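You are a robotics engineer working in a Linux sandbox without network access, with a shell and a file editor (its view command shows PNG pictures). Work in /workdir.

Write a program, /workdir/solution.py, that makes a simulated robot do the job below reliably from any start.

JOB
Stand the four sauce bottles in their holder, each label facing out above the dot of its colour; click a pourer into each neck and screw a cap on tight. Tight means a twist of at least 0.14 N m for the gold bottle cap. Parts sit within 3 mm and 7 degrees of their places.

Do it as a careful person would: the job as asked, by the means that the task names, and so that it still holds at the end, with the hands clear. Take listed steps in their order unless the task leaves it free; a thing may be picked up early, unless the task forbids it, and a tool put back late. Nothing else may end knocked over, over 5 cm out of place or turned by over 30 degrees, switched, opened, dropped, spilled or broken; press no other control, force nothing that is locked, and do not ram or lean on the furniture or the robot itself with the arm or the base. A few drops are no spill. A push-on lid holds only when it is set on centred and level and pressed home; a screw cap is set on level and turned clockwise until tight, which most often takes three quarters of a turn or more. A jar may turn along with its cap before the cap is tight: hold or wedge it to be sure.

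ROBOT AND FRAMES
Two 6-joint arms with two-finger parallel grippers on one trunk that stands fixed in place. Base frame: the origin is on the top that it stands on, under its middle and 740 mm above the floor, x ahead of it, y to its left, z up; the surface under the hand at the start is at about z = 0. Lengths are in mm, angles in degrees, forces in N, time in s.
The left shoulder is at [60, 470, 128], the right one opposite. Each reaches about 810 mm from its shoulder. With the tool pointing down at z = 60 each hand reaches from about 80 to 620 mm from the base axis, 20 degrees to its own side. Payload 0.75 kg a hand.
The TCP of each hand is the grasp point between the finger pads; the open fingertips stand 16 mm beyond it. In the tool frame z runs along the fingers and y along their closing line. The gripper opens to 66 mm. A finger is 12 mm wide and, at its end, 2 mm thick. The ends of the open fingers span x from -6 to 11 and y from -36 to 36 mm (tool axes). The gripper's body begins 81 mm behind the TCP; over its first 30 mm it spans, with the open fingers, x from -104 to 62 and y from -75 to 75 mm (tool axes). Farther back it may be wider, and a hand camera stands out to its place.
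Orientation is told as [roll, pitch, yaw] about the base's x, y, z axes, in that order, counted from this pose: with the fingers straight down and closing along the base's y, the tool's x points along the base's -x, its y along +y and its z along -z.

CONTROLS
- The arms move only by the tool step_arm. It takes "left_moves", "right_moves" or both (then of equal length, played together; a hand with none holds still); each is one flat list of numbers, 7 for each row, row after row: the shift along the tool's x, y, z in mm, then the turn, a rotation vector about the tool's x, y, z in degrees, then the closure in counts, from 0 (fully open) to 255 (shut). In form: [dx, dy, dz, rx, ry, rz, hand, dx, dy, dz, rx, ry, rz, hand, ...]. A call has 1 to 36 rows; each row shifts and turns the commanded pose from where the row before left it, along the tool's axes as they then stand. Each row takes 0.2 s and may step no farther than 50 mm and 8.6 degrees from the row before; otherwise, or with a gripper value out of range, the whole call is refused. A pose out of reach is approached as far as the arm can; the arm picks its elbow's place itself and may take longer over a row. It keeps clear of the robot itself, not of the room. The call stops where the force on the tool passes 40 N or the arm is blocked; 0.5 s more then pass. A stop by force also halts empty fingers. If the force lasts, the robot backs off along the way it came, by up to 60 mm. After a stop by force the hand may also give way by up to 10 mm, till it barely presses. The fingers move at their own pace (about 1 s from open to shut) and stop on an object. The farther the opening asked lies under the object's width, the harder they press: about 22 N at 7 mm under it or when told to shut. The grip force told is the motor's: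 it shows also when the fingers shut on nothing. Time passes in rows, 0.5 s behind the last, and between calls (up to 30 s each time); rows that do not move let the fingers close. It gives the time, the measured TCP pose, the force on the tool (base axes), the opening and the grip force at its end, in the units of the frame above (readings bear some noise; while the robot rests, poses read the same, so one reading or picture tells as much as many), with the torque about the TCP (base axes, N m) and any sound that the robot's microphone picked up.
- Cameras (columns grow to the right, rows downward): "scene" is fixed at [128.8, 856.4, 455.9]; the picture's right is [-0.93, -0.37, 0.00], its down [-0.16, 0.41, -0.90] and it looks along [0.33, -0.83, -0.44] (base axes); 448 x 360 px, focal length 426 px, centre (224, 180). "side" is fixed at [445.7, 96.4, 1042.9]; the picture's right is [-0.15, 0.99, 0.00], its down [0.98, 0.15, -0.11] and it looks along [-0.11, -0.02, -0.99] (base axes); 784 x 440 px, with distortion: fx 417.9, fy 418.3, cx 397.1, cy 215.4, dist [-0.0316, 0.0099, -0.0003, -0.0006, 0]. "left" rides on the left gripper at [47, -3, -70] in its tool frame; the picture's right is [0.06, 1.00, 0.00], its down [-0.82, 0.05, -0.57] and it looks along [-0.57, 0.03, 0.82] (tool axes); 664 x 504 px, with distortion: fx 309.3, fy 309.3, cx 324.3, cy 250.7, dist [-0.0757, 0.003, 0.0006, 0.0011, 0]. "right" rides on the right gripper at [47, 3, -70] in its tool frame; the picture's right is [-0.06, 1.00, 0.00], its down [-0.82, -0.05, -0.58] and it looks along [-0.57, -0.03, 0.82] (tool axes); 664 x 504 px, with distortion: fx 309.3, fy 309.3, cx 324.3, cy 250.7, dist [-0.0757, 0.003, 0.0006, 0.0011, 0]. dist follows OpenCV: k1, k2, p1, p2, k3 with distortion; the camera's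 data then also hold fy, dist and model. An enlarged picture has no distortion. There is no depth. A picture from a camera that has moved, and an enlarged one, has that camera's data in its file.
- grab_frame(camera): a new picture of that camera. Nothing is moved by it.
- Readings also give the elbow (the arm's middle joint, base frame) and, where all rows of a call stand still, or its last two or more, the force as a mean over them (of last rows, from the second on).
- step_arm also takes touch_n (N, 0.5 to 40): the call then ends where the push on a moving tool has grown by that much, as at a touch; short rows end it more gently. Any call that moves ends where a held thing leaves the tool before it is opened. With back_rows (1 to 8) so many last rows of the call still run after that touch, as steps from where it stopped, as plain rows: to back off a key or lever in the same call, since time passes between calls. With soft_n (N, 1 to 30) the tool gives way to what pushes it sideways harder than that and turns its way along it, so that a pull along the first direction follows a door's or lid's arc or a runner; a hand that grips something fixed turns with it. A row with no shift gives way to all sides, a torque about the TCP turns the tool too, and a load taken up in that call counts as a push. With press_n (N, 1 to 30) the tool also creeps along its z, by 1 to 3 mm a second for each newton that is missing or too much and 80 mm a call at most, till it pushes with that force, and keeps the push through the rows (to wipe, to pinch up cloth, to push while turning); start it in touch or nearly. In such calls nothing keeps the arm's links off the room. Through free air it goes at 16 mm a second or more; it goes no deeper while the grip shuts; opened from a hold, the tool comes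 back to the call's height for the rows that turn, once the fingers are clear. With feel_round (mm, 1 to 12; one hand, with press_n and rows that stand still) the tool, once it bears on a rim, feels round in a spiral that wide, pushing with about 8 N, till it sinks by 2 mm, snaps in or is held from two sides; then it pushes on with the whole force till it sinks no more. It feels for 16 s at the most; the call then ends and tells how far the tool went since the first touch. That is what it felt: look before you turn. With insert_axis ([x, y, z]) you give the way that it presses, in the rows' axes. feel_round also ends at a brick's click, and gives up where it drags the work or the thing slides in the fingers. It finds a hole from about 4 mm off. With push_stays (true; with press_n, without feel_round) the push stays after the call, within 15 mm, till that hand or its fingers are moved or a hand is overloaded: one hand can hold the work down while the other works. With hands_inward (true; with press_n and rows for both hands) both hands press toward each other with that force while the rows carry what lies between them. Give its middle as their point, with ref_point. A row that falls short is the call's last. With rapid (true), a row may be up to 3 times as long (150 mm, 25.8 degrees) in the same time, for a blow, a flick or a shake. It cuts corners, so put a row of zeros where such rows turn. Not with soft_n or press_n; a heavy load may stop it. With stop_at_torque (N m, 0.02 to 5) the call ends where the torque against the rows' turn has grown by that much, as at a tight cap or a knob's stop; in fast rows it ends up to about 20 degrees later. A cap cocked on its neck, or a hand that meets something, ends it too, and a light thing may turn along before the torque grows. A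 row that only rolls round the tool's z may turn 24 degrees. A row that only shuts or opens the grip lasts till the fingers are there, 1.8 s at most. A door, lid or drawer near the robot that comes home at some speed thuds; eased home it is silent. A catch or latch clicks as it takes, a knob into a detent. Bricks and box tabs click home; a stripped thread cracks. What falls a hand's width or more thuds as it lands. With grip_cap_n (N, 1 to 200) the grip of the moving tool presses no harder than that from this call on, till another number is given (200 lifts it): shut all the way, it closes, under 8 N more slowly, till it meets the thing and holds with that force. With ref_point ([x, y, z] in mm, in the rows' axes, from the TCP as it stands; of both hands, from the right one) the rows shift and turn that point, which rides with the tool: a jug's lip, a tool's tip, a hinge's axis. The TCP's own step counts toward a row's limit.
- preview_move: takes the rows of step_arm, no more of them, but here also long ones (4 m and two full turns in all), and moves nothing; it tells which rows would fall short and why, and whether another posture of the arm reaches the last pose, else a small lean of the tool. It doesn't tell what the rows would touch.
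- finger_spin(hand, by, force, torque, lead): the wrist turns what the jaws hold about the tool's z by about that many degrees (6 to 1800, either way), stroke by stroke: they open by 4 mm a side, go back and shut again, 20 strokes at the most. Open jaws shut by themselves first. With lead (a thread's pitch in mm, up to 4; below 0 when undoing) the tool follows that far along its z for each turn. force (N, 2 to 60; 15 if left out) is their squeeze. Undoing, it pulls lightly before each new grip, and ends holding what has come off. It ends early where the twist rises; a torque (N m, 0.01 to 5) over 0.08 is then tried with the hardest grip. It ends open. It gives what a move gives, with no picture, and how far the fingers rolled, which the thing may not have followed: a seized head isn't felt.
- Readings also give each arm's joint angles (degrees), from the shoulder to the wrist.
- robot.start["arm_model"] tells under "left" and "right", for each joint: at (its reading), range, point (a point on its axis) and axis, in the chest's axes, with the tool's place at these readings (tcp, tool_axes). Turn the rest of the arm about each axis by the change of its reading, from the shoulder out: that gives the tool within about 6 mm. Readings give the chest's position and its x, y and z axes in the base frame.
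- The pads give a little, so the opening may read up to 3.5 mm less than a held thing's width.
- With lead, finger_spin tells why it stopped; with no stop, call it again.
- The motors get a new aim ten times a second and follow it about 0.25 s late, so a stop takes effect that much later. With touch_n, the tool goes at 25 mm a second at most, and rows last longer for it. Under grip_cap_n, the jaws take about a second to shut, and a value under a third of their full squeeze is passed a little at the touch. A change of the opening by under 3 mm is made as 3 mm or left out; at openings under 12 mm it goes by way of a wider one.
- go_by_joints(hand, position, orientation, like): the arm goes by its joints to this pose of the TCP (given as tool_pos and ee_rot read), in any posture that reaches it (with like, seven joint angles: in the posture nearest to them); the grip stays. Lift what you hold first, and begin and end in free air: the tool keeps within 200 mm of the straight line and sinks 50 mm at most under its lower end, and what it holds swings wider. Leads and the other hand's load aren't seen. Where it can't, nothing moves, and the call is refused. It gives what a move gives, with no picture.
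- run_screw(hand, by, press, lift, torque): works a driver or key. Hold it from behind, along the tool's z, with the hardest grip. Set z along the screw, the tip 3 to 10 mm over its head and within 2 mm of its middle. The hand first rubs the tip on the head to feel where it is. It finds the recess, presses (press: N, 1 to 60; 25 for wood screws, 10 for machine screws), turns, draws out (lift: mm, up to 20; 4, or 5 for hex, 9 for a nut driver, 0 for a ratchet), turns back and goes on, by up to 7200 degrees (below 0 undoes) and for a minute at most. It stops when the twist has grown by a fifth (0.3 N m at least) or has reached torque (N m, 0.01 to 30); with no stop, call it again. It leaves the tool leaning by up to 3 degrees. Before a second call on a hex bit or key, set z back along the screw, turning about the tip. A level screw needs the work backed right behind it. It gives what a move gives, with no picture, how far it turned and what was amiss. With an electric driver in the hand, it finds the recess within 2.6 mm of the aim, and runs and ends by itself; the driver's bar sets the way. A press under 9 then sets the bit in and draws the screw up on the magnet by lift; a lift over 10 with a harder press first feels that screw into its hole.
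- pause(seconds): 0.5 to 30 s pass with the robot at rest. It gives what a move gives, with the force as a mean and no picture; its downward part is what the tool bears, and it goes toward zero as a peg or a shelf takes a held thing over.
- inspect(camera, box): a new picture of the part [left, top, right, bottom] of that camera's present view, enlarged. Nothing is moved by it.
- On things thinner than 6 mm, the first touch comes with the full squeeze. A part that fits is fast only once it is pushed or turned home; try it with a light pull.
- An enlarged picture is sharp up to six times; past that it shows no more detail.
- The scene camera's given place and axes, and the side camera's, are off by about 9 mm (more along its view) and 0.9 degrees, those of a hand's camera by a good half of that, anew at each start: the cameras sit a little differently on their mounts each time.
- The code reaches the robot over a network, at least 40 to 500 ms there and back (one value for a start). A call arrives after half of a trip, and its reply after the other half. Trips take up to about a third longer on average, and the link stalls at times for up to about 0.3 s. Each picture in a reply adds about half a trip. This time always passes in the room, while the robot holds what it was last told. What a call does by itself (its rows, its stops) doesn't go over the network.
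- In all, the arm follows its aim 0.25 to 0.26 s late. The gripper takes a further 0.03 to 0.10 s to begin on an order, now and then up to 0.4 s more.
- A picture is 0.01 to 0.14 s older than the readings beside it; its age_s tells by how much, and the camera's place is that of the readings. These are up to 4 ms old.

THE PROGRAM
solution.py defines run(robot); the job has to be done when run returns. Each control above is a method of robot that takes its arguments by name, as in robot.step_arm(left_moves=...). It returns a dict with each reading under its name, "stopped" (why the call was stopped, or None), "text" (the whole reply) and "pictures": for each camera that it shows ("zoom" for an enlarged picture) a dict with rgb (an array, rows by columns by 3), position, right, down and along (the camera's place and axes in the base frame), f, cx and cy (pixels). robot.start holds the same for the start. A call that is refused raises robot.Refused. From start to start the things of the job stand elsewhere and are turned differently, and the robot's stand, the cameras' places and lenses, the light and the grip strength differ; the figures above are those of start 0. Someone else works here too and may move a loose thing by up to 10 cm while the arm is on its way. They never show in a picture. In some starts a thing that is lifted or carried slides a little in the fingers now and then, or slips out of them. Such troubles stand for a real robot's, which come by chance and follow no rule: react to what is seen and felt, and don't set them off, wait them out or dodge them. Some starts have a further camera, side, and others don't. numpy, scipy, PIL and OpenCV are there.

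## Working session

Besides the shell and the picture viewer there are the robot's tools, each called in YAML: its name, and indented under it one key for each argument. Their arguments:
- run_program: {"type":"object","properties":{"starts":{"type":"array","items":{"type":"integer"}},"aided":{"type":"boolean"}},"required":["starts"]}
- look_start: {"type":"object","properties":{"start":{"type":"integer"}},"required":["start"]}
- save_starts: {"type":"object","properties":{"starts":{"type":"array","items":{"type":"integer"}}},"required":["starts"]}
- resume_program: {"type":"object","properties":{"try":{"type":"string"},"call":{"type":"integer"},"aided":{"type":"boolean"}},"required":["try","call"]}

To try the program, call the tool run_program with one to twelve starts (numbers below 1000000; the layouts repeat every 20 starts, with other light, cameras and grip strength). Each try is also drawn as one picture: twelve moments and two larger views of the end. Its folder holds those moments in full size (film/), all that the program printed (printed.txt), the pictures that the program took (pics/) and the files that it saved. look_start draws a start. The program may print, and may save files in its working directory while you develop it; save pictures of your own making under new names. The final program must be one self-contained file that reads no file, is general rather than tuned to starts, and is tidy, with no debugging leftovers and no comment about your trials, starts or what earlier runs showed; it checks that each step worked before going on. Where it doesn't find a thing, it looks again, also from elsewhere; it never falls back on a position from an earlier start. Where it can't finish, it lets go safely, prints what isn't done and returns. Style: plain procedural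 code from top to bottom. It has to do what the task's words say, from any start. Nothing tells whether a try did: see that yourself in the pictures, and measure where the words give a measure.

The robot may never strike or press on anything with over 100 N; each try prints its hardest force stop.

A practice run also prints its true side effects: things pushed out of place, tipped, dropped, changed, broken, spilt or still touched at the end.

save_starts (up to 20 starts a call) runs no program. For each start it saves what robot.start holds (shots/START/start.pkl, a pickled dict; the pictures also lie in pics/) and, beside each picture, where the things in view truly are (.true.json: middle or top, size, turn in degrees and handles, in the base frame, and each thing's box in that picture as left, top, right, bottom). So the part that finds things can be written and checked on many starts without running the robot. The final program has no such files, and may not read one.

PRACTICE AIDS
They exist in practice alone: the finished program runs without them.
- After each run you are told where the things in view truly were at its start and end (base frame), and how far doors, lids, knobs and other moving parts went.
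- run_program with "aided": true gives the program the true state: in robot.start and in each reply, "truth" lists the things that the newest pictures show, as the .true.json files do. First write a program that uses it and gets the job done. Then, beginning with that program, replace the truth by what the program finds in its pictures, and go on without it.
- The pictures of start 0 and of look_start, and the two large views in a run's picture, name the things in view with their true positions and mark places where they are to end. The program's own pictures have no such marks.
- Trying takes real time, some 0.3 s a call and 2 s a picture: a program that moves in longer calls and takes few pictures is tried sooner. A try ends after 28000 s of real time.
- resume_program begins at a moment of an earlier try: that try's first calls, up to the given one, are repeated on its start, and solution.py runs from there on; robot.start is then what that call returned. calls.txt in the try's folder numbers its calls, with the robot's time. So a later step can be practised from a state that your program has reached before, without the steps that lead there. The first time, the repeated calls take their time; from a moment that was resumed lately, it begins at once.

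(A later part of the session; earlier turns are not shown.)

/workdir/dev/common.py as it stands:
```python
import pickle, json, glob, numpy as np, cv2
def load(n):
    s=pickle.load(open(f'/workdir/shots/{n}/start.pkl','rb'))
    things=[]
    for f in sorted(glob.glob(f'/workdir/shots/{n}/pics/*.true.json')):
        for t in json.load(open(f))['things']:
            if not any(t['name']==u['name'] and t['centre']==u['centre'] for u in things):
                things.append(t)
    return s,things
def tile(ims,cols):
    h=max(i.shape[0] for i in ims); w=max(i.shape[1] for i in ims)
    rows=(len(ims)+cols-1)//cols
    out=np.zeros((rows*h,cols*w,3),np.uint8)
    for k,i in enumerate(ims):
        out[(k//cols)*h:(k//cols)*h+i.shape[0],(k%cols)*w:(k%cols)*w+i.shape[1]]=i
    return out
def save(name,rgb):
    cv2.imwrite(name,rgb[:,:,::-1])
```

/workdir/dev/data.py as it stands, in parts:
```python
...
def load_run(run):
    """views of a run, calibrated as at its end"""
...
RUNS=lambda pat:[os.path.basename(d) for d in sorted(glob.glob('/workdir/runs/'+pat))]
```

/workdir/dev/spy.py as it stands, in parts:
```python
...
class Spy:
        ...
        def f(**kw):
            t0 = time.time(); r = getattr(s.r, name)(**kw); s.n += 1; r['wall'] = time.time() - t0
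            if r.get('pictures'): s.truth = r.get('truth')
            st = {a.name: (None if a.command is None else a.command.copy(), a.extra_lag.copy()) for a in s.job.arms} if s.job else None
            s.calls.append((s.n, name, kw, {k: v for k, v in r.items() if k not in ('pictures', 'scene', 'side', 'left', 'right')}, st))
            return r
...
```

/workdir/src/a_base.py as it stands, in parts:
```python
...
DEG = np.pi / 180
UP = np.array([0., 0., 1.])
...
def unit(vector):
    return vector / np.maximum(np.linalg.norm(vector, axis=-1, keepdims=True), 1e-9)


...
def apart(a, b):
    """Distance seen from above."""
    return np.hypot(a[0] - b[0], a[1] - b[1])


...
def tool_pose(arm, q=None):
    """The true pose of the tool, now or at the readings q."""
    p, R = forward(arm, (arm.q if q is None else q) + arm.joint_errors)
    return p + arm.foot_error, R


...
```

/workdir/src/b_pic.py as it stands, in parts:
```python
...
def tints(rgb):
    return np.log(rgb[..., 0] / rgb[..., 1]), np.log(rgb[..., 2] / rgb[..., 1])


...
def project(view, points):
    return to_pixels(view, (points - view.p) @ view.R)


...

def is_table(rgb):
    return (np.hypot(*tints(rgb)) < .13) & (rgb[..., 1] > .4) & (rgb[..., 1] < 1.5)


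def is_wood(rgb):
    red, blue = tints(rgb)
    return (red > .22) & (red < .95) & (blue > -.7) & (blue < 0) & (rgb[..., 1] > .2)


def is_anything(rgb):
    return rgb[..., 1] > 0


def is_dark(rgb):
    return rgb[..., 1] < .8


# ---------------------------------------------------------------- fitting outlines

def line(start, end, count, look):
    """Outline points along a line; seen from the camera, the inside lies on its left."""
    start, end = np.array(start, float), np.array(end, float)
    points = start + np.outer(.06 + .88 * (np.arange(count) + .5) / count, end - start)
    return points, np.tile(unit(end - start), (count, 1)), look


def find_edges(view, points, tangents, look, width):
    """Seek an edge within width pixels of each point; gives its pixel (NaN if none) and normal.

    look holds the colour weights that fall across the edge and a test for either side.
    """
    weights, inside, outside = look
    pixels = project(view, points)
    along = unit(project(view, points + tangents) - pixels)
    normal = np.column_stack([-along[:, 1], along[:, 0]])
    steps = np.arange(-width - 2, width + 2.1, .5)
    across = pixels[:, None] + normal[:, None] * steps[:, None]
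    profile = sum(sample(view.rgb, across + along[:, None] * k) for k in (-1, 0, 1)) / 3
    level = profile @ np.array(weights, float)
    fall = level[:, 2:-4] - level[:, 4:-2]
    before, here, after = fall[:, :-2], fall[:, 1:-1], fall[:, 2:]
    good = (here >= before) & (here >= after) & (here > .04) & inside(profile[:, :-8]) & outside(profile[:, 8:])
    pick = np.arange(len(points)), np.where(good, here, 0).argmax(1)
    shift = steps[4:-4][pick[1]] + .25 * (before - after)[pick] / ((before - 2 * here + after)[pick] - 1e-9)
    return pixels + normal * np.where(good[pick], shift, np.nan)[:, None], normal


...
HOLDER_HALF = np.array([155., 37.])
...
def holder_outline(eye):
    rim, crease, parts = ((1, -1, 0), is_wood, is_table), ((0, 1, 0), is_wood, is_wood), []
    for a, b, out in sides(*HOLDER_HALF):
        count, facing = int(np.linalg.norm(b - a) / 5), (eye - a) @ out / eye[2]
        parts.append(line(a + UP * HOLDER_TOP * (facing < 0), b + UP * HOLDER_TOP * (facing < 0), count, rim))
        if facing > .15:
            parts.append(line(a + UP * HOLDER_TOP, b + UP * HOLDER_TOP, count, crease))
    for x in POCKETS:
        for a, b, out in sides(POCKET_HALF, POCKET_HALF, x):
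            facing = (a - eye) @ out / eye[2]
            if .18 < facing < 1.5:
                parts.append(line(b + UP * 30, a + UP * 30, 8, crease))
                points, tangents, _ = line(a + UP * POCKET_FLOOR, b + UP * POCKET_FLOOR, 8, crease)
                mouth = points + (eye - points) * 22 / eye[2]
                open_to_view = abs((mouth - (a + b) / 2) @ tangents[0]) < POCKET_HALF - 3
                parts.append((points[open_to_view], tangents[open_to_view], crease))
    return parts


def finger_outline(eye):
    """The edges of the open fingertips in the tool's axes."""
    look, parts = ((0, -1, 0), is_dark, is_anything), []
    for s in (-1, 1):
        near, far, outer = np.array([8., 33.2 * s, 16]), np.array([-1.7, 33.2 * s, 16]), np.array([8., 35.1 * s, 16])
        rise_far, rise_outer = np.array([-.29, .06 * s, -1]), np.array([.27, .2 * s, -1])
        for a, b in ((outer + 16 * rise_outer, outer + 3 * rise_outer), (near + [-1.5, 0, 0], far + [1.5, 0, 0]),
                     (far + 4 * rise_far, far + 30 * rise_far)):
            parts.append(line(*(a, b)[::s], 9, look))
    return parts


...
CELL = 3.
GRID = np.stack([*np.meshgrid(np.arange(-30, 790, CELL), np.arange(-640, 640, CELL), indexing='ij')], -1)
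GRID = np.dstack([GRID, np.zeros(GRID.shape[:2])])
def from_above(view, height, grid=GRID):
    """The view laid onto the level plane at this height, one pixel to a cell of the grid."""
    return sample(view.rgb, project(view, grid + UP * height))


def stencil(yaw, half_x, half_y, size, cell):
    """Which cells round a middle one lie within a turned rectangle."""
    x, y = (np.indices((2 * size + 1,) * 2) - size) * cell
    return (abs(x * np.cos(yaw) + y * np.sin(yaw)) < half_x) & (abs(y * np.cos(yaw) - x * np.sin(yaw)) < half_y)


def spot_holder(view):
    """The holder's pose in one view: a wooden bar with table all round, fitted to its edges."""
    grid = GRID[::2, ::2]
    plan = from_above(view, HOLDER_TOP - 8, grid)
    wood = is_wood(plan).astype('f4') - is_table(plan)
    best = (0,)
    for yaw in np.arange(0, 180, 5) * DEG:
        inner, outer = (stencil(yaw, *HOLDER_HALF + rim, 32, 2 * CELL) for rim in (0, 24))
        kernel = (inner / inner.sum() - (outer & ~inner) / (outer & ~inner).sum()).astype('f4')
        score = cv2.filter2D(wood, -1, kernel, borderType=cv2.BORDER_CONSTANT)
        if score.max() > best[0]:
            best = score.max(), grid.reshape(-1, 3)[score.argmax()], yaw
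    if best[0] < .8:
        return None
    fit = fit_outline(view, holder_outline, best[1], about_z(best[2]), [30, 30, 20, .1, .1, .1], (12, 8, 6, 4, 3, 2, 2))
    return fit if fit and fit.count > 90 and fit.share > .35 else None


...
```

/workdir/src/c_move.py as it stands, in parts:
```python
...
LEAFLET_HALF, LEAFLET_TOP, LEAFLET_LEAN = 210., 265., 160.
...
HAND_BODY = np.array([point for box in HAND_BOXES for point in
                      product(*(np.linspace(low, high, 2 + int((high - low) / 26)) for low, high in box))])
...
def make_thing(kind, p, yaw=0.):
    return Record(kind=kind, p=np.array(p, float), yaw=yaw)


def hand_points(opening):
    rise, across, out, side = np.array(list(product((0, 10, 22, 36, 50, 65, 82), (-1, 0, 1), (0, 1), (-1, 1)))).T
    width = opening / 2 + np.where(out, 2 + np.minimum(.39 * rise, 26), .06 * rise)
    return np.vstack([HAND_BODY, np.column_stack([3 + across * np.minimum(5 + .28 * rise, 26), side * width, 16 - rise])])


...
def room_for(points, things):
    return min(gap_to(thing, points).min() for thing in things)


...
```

View /workdir/view/a.png

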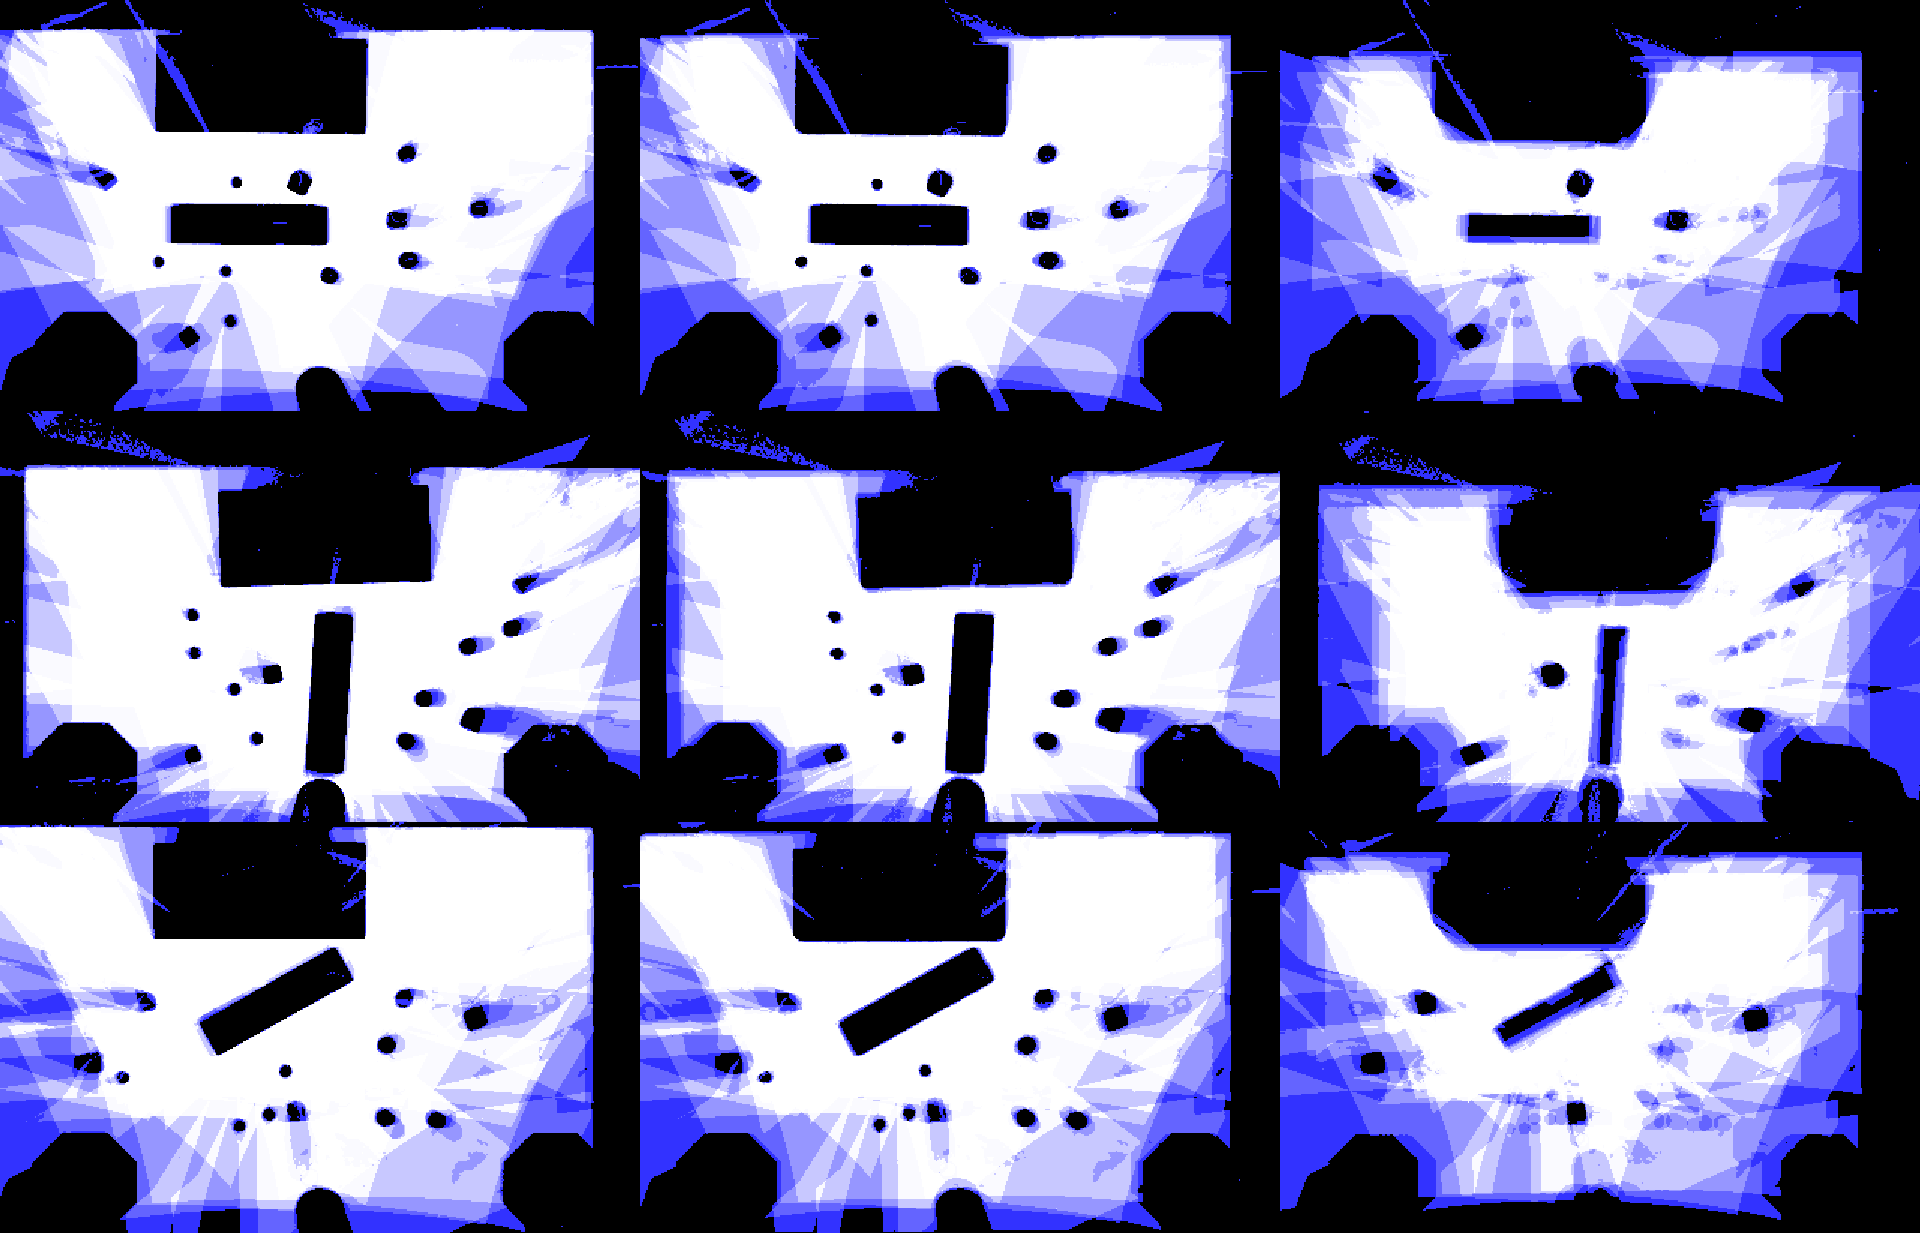

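```bash
cd /workdir && python3 - <<'EOF'
s=open('src/b_pic.py').read()
a=s.index('def is_table'); b=s.index('# ---------------------------------------------------------------- fitting outlines')
s=s[:a]+'''def is_table(rgb):
    return (np.hypot(*tints(rgb)) < .13) & (rgb[..., 1] > .4) & (rgb[..., 1] < 1.5)


def is_wood(rgb):
    red, blue = tints(rgb)
    return (red > .22) & (red < .95) & (blue > -.7) & (blue < 0) & (rgb[..., 1] > .2)


def is_white(rgb):
    red, blue = tints(rgb)
    return (red > .05) & (red < .5) & (blue > .03) & (blue < .5) & (rgb[..., 1] > 1.1)


def is_gold(rgb):
    red, blue = tints(rgb)
    return (red > .05) & (blue < -.3)


def is_anything(rgb):
    return rgb[..., 1] > 0


def is_dark(rgb):
    return rgb[..., 1] < .8


def redder(inner, outer):
    return inner[..., 0] - inner[..., 1] - outer[..., 0] + outer[..., 1]


def brighter(inner, outer):
    return inner[..., 1] - outer[..., 1]


def darker(inner, outer):
    return outer[..., 1] - inner[..., 1]


'''+s[b:]
s=s.replace('''    look holds the colour weights that fall across the edge and a test for either side.
    """
    weights, inside, outside = look
    pixels = project(view, points)
    along = unit(project(view, points + tangents) - pixels)
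    normal = np.column_stack([-along[:, 1], along[:, 0]])
''','''    look holds a measure of the contrast across the edge and a test for either side.
    """
    contrast, inside, outside = look
    pixels, along, normal = edge_frames(view, points, tangents)
''').replace('''    level = profile @ np.array(weights, float)
    fall = level[:, 2:-4] - level[:, 4:-2]
''','''    fall = contrast(profile[:, 2:-4], profile[:, 4:-2])
''').replace('''def find_edges(''','''def edge_frames(view, points, tangents):
    pixels = project(view, points)
    along = unit(project(view, points + tangents) - pixels)
    return pixels, along, np.column_stack([-along[:, 1], along[:, 0]])


def find_edges(''')
s=s.replace("((1, -1, 0), is_wood, is_table), ((0, 1, 0), is_wood, is_wood)","(redder, is_wood, is_table), (brighter, is_wood, is_wood)")
s=s.replace("((0, -1, 0), is_dark, is_anything)","(darker, is_dark, is_anything)")
a=s.index('def stencil'); b=s.index('def spot_holder')
s=s[:a]+'''def stencil(size, cell, yaw=0.):
    """The coordinates of the cells round a middle one, along turned axes."""
    x, y = (np.indices((2 * size + 1,) * 2) - size) * cell
    return x * np.cos(yaw) + y * np.sin(yaw), y * np.cos(yaw) - x * np.sin(yaw)


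def stands_out(plan, inner, outer):
    """For each cell, the plan's mean under one stencil less its mean under the rest of another."""
    kernel = inner / inner.sum() - (outer & ~inner) / max((outer & ~inner).sum(), 1)
    return cv2.filter2D(plan.astype('f4'), -1, kernel.astype('f4'), borderType=cv2.BORDER_CONSTANT)


'''+s[b:]
s=s.replace('''        inner, outer = (stencil(yaw, *HOLDER_HALF + rim, 32, 2 * CELL) for rim in (0, 24))
        kernel = (inner / inner.sum() - (outer & ~inner) / (outer & ~inner).sum()).astype('f4')
        score = cv2.filter2D(wood, -1, kernel, borderType=cv2.BORDER_CONSTANT)
''','''        x, y = stencil(32, 2 * CELL, yaw)
        score = stands_out(wood, *((abs(x) < HOLDER_HALF[0] + rim) & (abs(y) < HOLDER_HALF[1] + rim) for rim in (0, 24)))
''')
open('src/b_pic.py','w').write(s)
EOF
cat > src/d_see.py <<'EOF'


# ---------------------------------------------------------------- finding the parts

def hide_fingers(view):
    """A copy of the view with the open fingers blanked out."""
    p, R = tool_pose(view.arm, view.q)
    fingers, rgb = hand_points(66)[len(HAND_BODY):], view.rgb.copy()
    for side in (-1, 1):
        pixels = project(view, p + fingers[fingers[:, 1] * side > 0] @ R.T)
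        corners = np.vstack([pixels + rim for rim in product((-5, 5), repeat=2)]).astype('i4')
        cv2.fillConvexPoly(rgb, cv2.convexHull(corners), (np.nan,) * 3)
    return Record(**{**vars(view), 'rgb': rgb})


def votes(views, height, test):
    """For each cell at this height, the share of the views in which it passes a colour test."""
    plans = np.array([from_above(view, height) for view in views])
    return test(plans).sum(0) / np.maximum(np.isfinite(plans[..., 1]).sum(0), 1)


def spot_leaflet(views):
    """The leaflet tent, by the white front of its footprint."""
    plan, best = votes(views, 2, is_white) - votes(views, 2, is_table), (.6, None, None)
    for yaw in np.arange(-45, 46, 1.5) * DEG:
        x, y = stencil(85, CELL, yaw)
        inner, outer = ((x > -rim) & (x < 100) & (abs(y) < LEAFLET_HALF + rim) for rim in (0, 18))
        score = stands_out(plan, inner & ((x < 18) | (abs(y) > LEAFLET_HALF - 18)), outer & ~inner)
        if score.max() > best[0]:
            best = score.max(), GRID.reshape(-1, 3)[score.argmax()], yaw
    return [] if best[1] is None else [make_thing('leaflet', *best[1:])]


def spot_parts(views, known):
    """Likely bottles, caps and pourers that stand clear of the known things, the likeliest first.

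    A part is where no view sees through to the table and many views show its colour.
    """
    def solid(*heights):
        return np.min([np.clip(1 - votes(views, height, is_table) / .5, 0, 1) for height in heights], 0)

    radius = np.hypot(*stencil(16, CELL))
    plans = {'bottle': (solid(25, 50, 75), 17, 33, 45),
             'cap': (np.minimum(votes(views, 12, is_gold), votes(views, 26, is_gold)) * solid(16), 13, 22, 30),
             'pourer': (votes(views, 11, is_white) * solid(11), 11, 17, 24)}
    found = []
    for kind, (plan, core, near, far) in plans.items():
        score = stands_out(plan, radius < core, (radius > near) & (radius < far))
        peaks = (score >= cv2.dilate(score, (radius < near).astype('u1'))) & (score > .25)
        for value, p in sorted(zip(score[peaks], GRID[peaks]), key=lambda peak: -peak[0]):
            if room_for(p[None] + 5 * UP, known + found) > core * .7:
                found.append(make_thing(kind, p))
                found[-1].score = value
    return found
EOF
cat > /tmp/o3.py <<'EOF'
exec(open('/workdir/dev/data.py').read())
import time,warnings; warnings.simplefilter('ignore')
for run in RUNS('01[34]_*'):
    job,V=load_run(run); S=[v for v in V if v.n<=48 and not v.zoom][:20]
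    T=[]
    for v in S:
        for t in v.truth:
            if not any(o.kind==t.kind and apart(o.p,t.p)<10 for o in T): T.append(t)
    t0=time.time(); H=[hide_fingers(v) for v in S]
    if run=='014_start5': save('view/a.png',tile([np.clip(np.nan_to_num(h.rgb,nan=2)*110,0,255).astype('u1') for h in (H[0],H[7])],2))
    L=spot_leaflet(H); tl=[t for t in T if t.kind=='leaflet'][0]
    print(run,'leaflet',L[0].p-tl.p,round((L[0].yaw-tl.yaw)/DEG,1),round(time.time()-t0,1))
    F=spot_parts(H,[job.holder,job.things[0]]+L)
    for kind in ('bottle','cap','pourer'):
        print('   ',kind,' '.join('%.2f/%.0f'%(f.score,min(apart(f.p,t.p) for t in T if t.kind==kind)) for f in F if f.kind==kind))
EOF
python3 /tmp/o3.py
```

```text
013_start0 leaflet [3.02 2.73 0.  ] 0.0 2.6
    bottle 0.99/5 0.98/6 0.89/2 0.83/6 0.81/373 0.73/440 0.68/369 0.68/152 0.67/508 0.66/223 0.61/110 0.61/605 0.61/549 0.55/433 0.54/112 0.47/300 0.46/354 0.43/481 0.42/432 0.41/367 0.40/380 0.39/369 0.36/375 0.36/414 0.36/567 0.36/545 0.36/524 0.36/447 0.36/458 0.36/566 0.36/542 0.36/520 0.36/500 0.36/481 0.36/465 0.36/451 0.36/439 0.36/430 0.36/424 0.36/421 0.36/421 0.36/424 0.36/430 0.36/438 0.36/450 0.36/464 0.36/481 0.36/499 0.35/352 0.34/345 0.31/417 0.27/384
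    cap 0.83/1 0.71/3 0.49/4 0.47/5
    pourer 0.98/4 0.95/1 0.85/2 0.81/1
013_start1 leaflet [-1.66 -2.96  0.  ] 0.0 2.1
    bottle 1.00/5 1.00/5 0.98/3 0.95/3 0.89/239 0.84/433 0.79/364 0.74/359 0.70/416 0.70/389 0.70/393 0.70/399 0.69/382 0.68/377 0.68/378 0.67/243 0.67/355 0.66/344 0.64/307 0.61/491 0.60/519 0.55/238 0.48/214 0.48/277 0.48/163 0.48/162 0.47/256 0.47/301 0.45/424 0.45/374 0.41/241 0.40/272 0.37/270 0.37/245 0.36/487 0.36/352 0.36/330 0.36/466 0.36/450 0.36/323 0.36/325 0.36/330 0.36/457 0.36/432 0.36/408 0.36/386 0.36/319 0.36/315 0.36/316 0.36/320 0.36/261 0.36/328 0.36/340 0.36/355 0.36/373 0.36/393 0.36/416 0.36/440 0.36/289 0.36/309 0.35/376
    cap 0.67/3 0.59/5 0.58/5 0.55/5
    pourer 0.96/2 0.95/1 0.92/2 0.82/639 0.69/1 0.42/666 0.29/593 0.27/529
014_start12 leaflet [ 2.74 -0.35  0.  ] 0.5 2.1
    bottle 1.00/5 0.98/3 0.92/2 0.77/1 0.68/181 0.61/397 0.61/461 0.61/501 0.61/494 0.56/265 0.56/455 0.55/328 0.54/332 0.53/227 0.52/450 0.48/173 0.48/183 0.47/217 0.46/230 0.46/268 0.45/259 0.44/285 0.44/347 0.43/267 0.42/259 0.41/382 0.38/348 0.37/414 0.37/287 0.36/358 0.36/383 0.36/345 0.36/370 0.36/398 0.36/419 0.36/480 0.36/469 0.36/461 0.36/456 0.36/454 0.36/454 0.36/458 0.36/475 0.36/459 0.36/445 0.36/433 0.36/424 0.36/418 0.36/415 0.36/415 0.36/419 0.36/425 0.36/434 0.36/446 0.36/460 0.35/372 0.34/306 0.33/426 0.33/413 0.32/412 0.32/373 0.29/385 0.29/326 0.28/415 0.26/235 0.26/228 0.26/227 0.26/232 0.26/242 0.26/257 0.26/276 0.26/298 0.25/365
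    cap 0.67/6 0.62/5 0.57/5 0.49/6
    pourer 0.93/2 0.93/2 0.92/1 0.92/2
014_start15 leaflet [-1.04 -1.95  0.  ] 1.0 2.2
    bottle 0.99/6 0.94/2 0.92/3 0.82/508 0.79/296 0.75/481 0.73/333 0.70/255 0.70/680 0.69/206 0.69/652 0.68/621 0.66/451 0.63/415 0.61/505 0.61/749 0.55/6 0.55/242 0.50/269 0.49/236 0.49/458 0.48/313 0.48/466 0.48/476 0.48/488 0.48/503 0.48/520 0.48/539 0.48/270 0.47/268 0.46/452 0.46/323 0.46/452 0.46/599 0.46/389 0.46/455 0.45/632 0.45/330 0.45/292 0.45/305 0.42/385 0.36/453 0.36/421 0.36/390 0.36/403 0.36/418 0.36/485
    cap 0.82/5 0.79/3 0.61/6 0.58/4
    pourer 0.95/3 0.93/0 0.91/4 0.88/3 0.36/548 0.30/581
014_start16 leaflet [ 1.1  -0.69  0.  ] -0.5 2.2
    bottle 1.00/3 0.97/7 0.96/198 0.95/3 0.88/4 0.74/368 0.61/386 0.61/396 0.61/734 0.60/319 0.56/209 0.48/196 0.47/285 0.46/109 0.46/144 0.45/581 0.45/220 0.44/155 0.44/218 0.43/274 0.43/157 0.41/490 0.38/375 0.38/401 0.38/417 0.38/435 0.37/357 0.36/159 0.36/245 0.36/330 0.36/328 0.36/277 0.36/310 0.36/373 0.36/369 0.36/675 0.36/367 0.36/353 0.36/341 0.36/330 0.36/337 0.36/346 0.36/360 0.36/526 0.36/536 0.36/548 0.36/563 0.36/579 0.36/596 0.36/616 0.36/637 0.36/659 0.36/682 0.34/248 0.34/545 0.32/603 0.30/457 0.29/230
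    cap 0.74/4 0.71/6 0.69/3 0.51/4
    pourer 0.99/2 0.98/1 0.98/2 0.95/2
014_start17 leaflet [ 1.44 -3.67  0.  ] -0.5 2.2
    bottle 0.99/6 0.98/6 0.97/5 0.97/4 0.80/315 0.76/525 0.75/405 0.74/479 0.73/466 0.71/492 0.68/407 0.68/195 0.68/218 0.67/279 0.67/316 0.67/347 0.65/256 0.61/620 0.61/489 0.53/303 0.50/368 0.47/412 0.47/420 0.46/459 0.46/340 0.42/370 0.41/477 0.37/357 0.37/390 0.37/426 0.37/409 0.36/422 0.36/492 0.36/501 0.36/481 0.36/389 0.36/578 0.36/553 0.36/529 0.36/469 0.36/478 0.36/585 0.36/565 0.36/546 0.36/529 0.36/514 0.36/475 0.36/473 0.36/474 0.36/468 0.36/459 0.36/453 0.36/450 0.36/386 0.36/449 0.36/451 0.36/457 0.36/396 0.36/465 0.36/406 0.36/452 0.35/408 0.35/406 0.27/429
    cap 0.76/5 0.75/8 0.65/5 0.51/6
    pourer 0.96/3 0.95/3 0.95/2 0.91/2 0.29/401
014_start2 leaflet [3.92 4.94 0.  ] 2.5 2.2
    bottle 1.00/11 0.99/9 0.95/5 0.93/8 0.61/593 0.61/337 0.61/381 0.61/388 0.59/339 0.53/210 0.51/316 0.50/516 0.46/310 0.45/335 0.43/401 0.42/329 0.42/146 0.41/81 0.39/550 0.39/314 0.38/270 0.38/458 0.38/353 0.37/170 0.36/254 0.36/286 0.36/278 0.36/238 0.36/299 0.36/285 0.36/286 0.36/266 0.36/250 0.36/238 0.36/231 0.36/230 0.36/274 0.36/268 0.36/267 0.36/271 0.36/280 0.36/293 0.36/309 0.36/329 0.36/249 0.35/275 0.34/452 0.34/250 0.34/189 0.34/425 0.33/459 0.32/218 0.32/208 0.31/517 0.29/320 0.27/287 0.27/336 0.27/234 0.26/300 0.26/323
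    cap 0.63/8 0.59/10 0.58/6 0.49/4
    pourer 0.94/4 0.93/2 0.84/6 0.84/5 0.30/633
014_start5 leaflet [ 2.75 -0.65  0.  ] -0.5 2.2
    bottle 1.00/4 0.97/6 0.96/1 0.91/4 0.87/358 0.77/356 0.76/377 0.73/383 0.61/595 0.61/635 0.61/394 0.56/353 0.53/160 0.49/390 0.48/117 0.48/339 0.48/446 0.48/336 0.48/167 0.47/196 0.47/293 0.47/225 0.42/383 0.41/136 0.39/410 0.36/551 0.36/524 0.36/499 0.36/242 0.36/273 0.36/562 0.36/543 0.36/526 0.36/511 0.36/498 0.36/488 0.36/480 0.36/409 0.36/474 0.36/404 0.36/471 0.36/402 0.36/471 0.36/474 0.36/479 0.36/487 0.36/498 0.36/511 0.36/526 0.36/543 0.36/562 0.36/582 0.36/594 0.36/569 0.36/546 0.36/524 0.36/504 0.36/486 0.36/470 0.36/456 0.36/444 0.36/435 0.36/429 0.36/410 0.36/393 0.36/352 0.36/345 0.36/342 0.36/342 0.36/347 0.36/354 0.36/366 0.36/436 0.36/511 0.36/459 0.35/391 0.35/487 0.35/445 0.34/420 0.34/510 0.33/307 0.32/298
    cap 0.76/2 0.53/5 0.52/3 0.39/6
    pourer 0.93/1 0.90/0 0.89/0 0.84/1
014_start7 leaflet [-0.03  2.43  0.  ] 0.0 2.1
    bottle 0.99/0 0.97/7 0.92/5 0.92/5 0.85/366 0.73/492 0.73/242 0.69/324 0.69/313 0.68/322 0.66/427 0.65/483 0.65/452 0.64/406 0.61/438 0.61/563 0.61/495 0.52/413 0.51/277 0.51/455 0.51/318 0.51/468 0.49/498 0.49/402 0.47/389 0.46/204 0.45/483 0.43/384 0.43/386 0.43/356 0.42/427 0.42/373 0.42/176 0.40/379 0.38/358 0.37/216 0.37/280 0.36/335 0.36/472 0.36/468 0.36/368 0.36/412
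    cap 0.60/6 0.58/4 0.55/4 0.45/6
    pourer 0.95/2 0.95/2 0.94/2 0.92/2 0.41/450 0.26/334
014_start9 leaflet [ 2.77 -1.65  0.  ] -0.5 2.1
    bottle 1.00/4 0.98/4 0.91/324 0.83/327 0.82/7 0.76/368 0.74/10 0.72/270 0.72/509 0.71/223 0.67/341 0.66/194 0.65/338 0.65/417 0.65/384 0.63/526 0.62/347 0.61/677 0.61/624 0.54/543 0.54/257 0.54/558 0.50/494 0.46/373 0.44/259 0.43/564 0.43/554 0.43/546 0.43/423 0.43/311 0.43/413 0.42/579 0.41/474 0.40/425 0.39/612 0.38/451 0.37/331 0.36/449 0.36/646 0.36/629 0.36/599 0.36/570 0.36/541 0.36/405 0.27/426 0.27/349
    cap 0.78/7 0.64/7 0.56/7 0.56/2
    pourer 0.87/2 0.80/3 0.80/2 0.67/1 0.35/309 0.33/316
```

View /workdir/view/a.png

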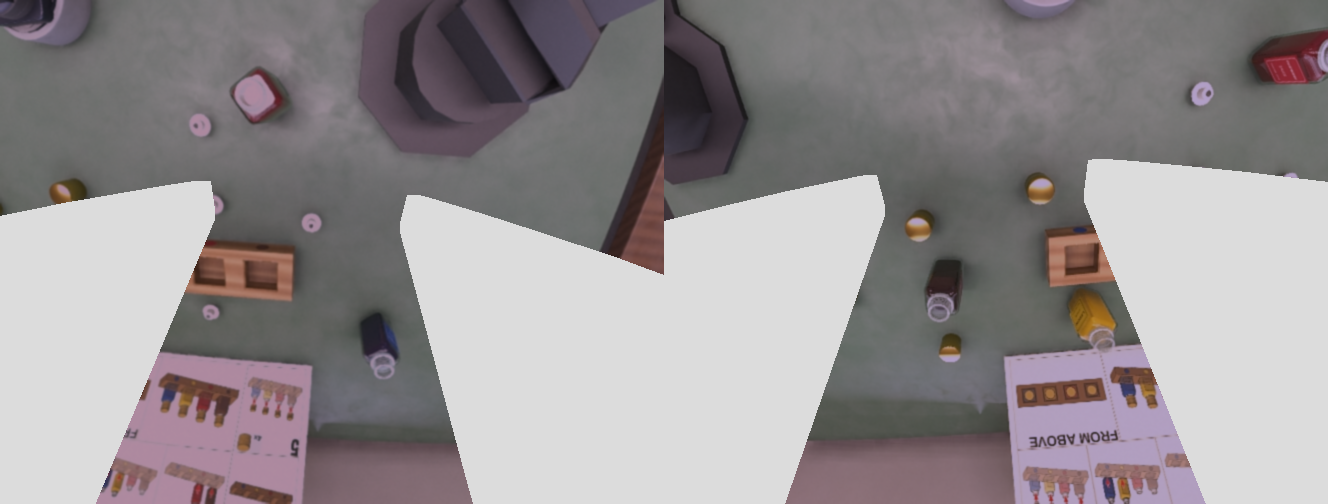

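```bash
cd /workdir && cat > /tmp/o4.py <<'EOF'
exec(open('/workdir/dev/data.py').read())
ims=[]
for run in ('014_start5','014_start2','014_start17'):
    job,V=load_run(run)
    for v in V:
        if v.zoom: ims.append(cv2.resize(cv2.imread(v.file)[:,60:-60,::-1],None,fx=.6,fy=.6,interpolation=cv2.INTER_AREA))
save('view/a.png',tile(ims,6))
EOF
python3 /tmp/o4.py 2>&1 | grep -v Warn
```

```text
(no output)
```

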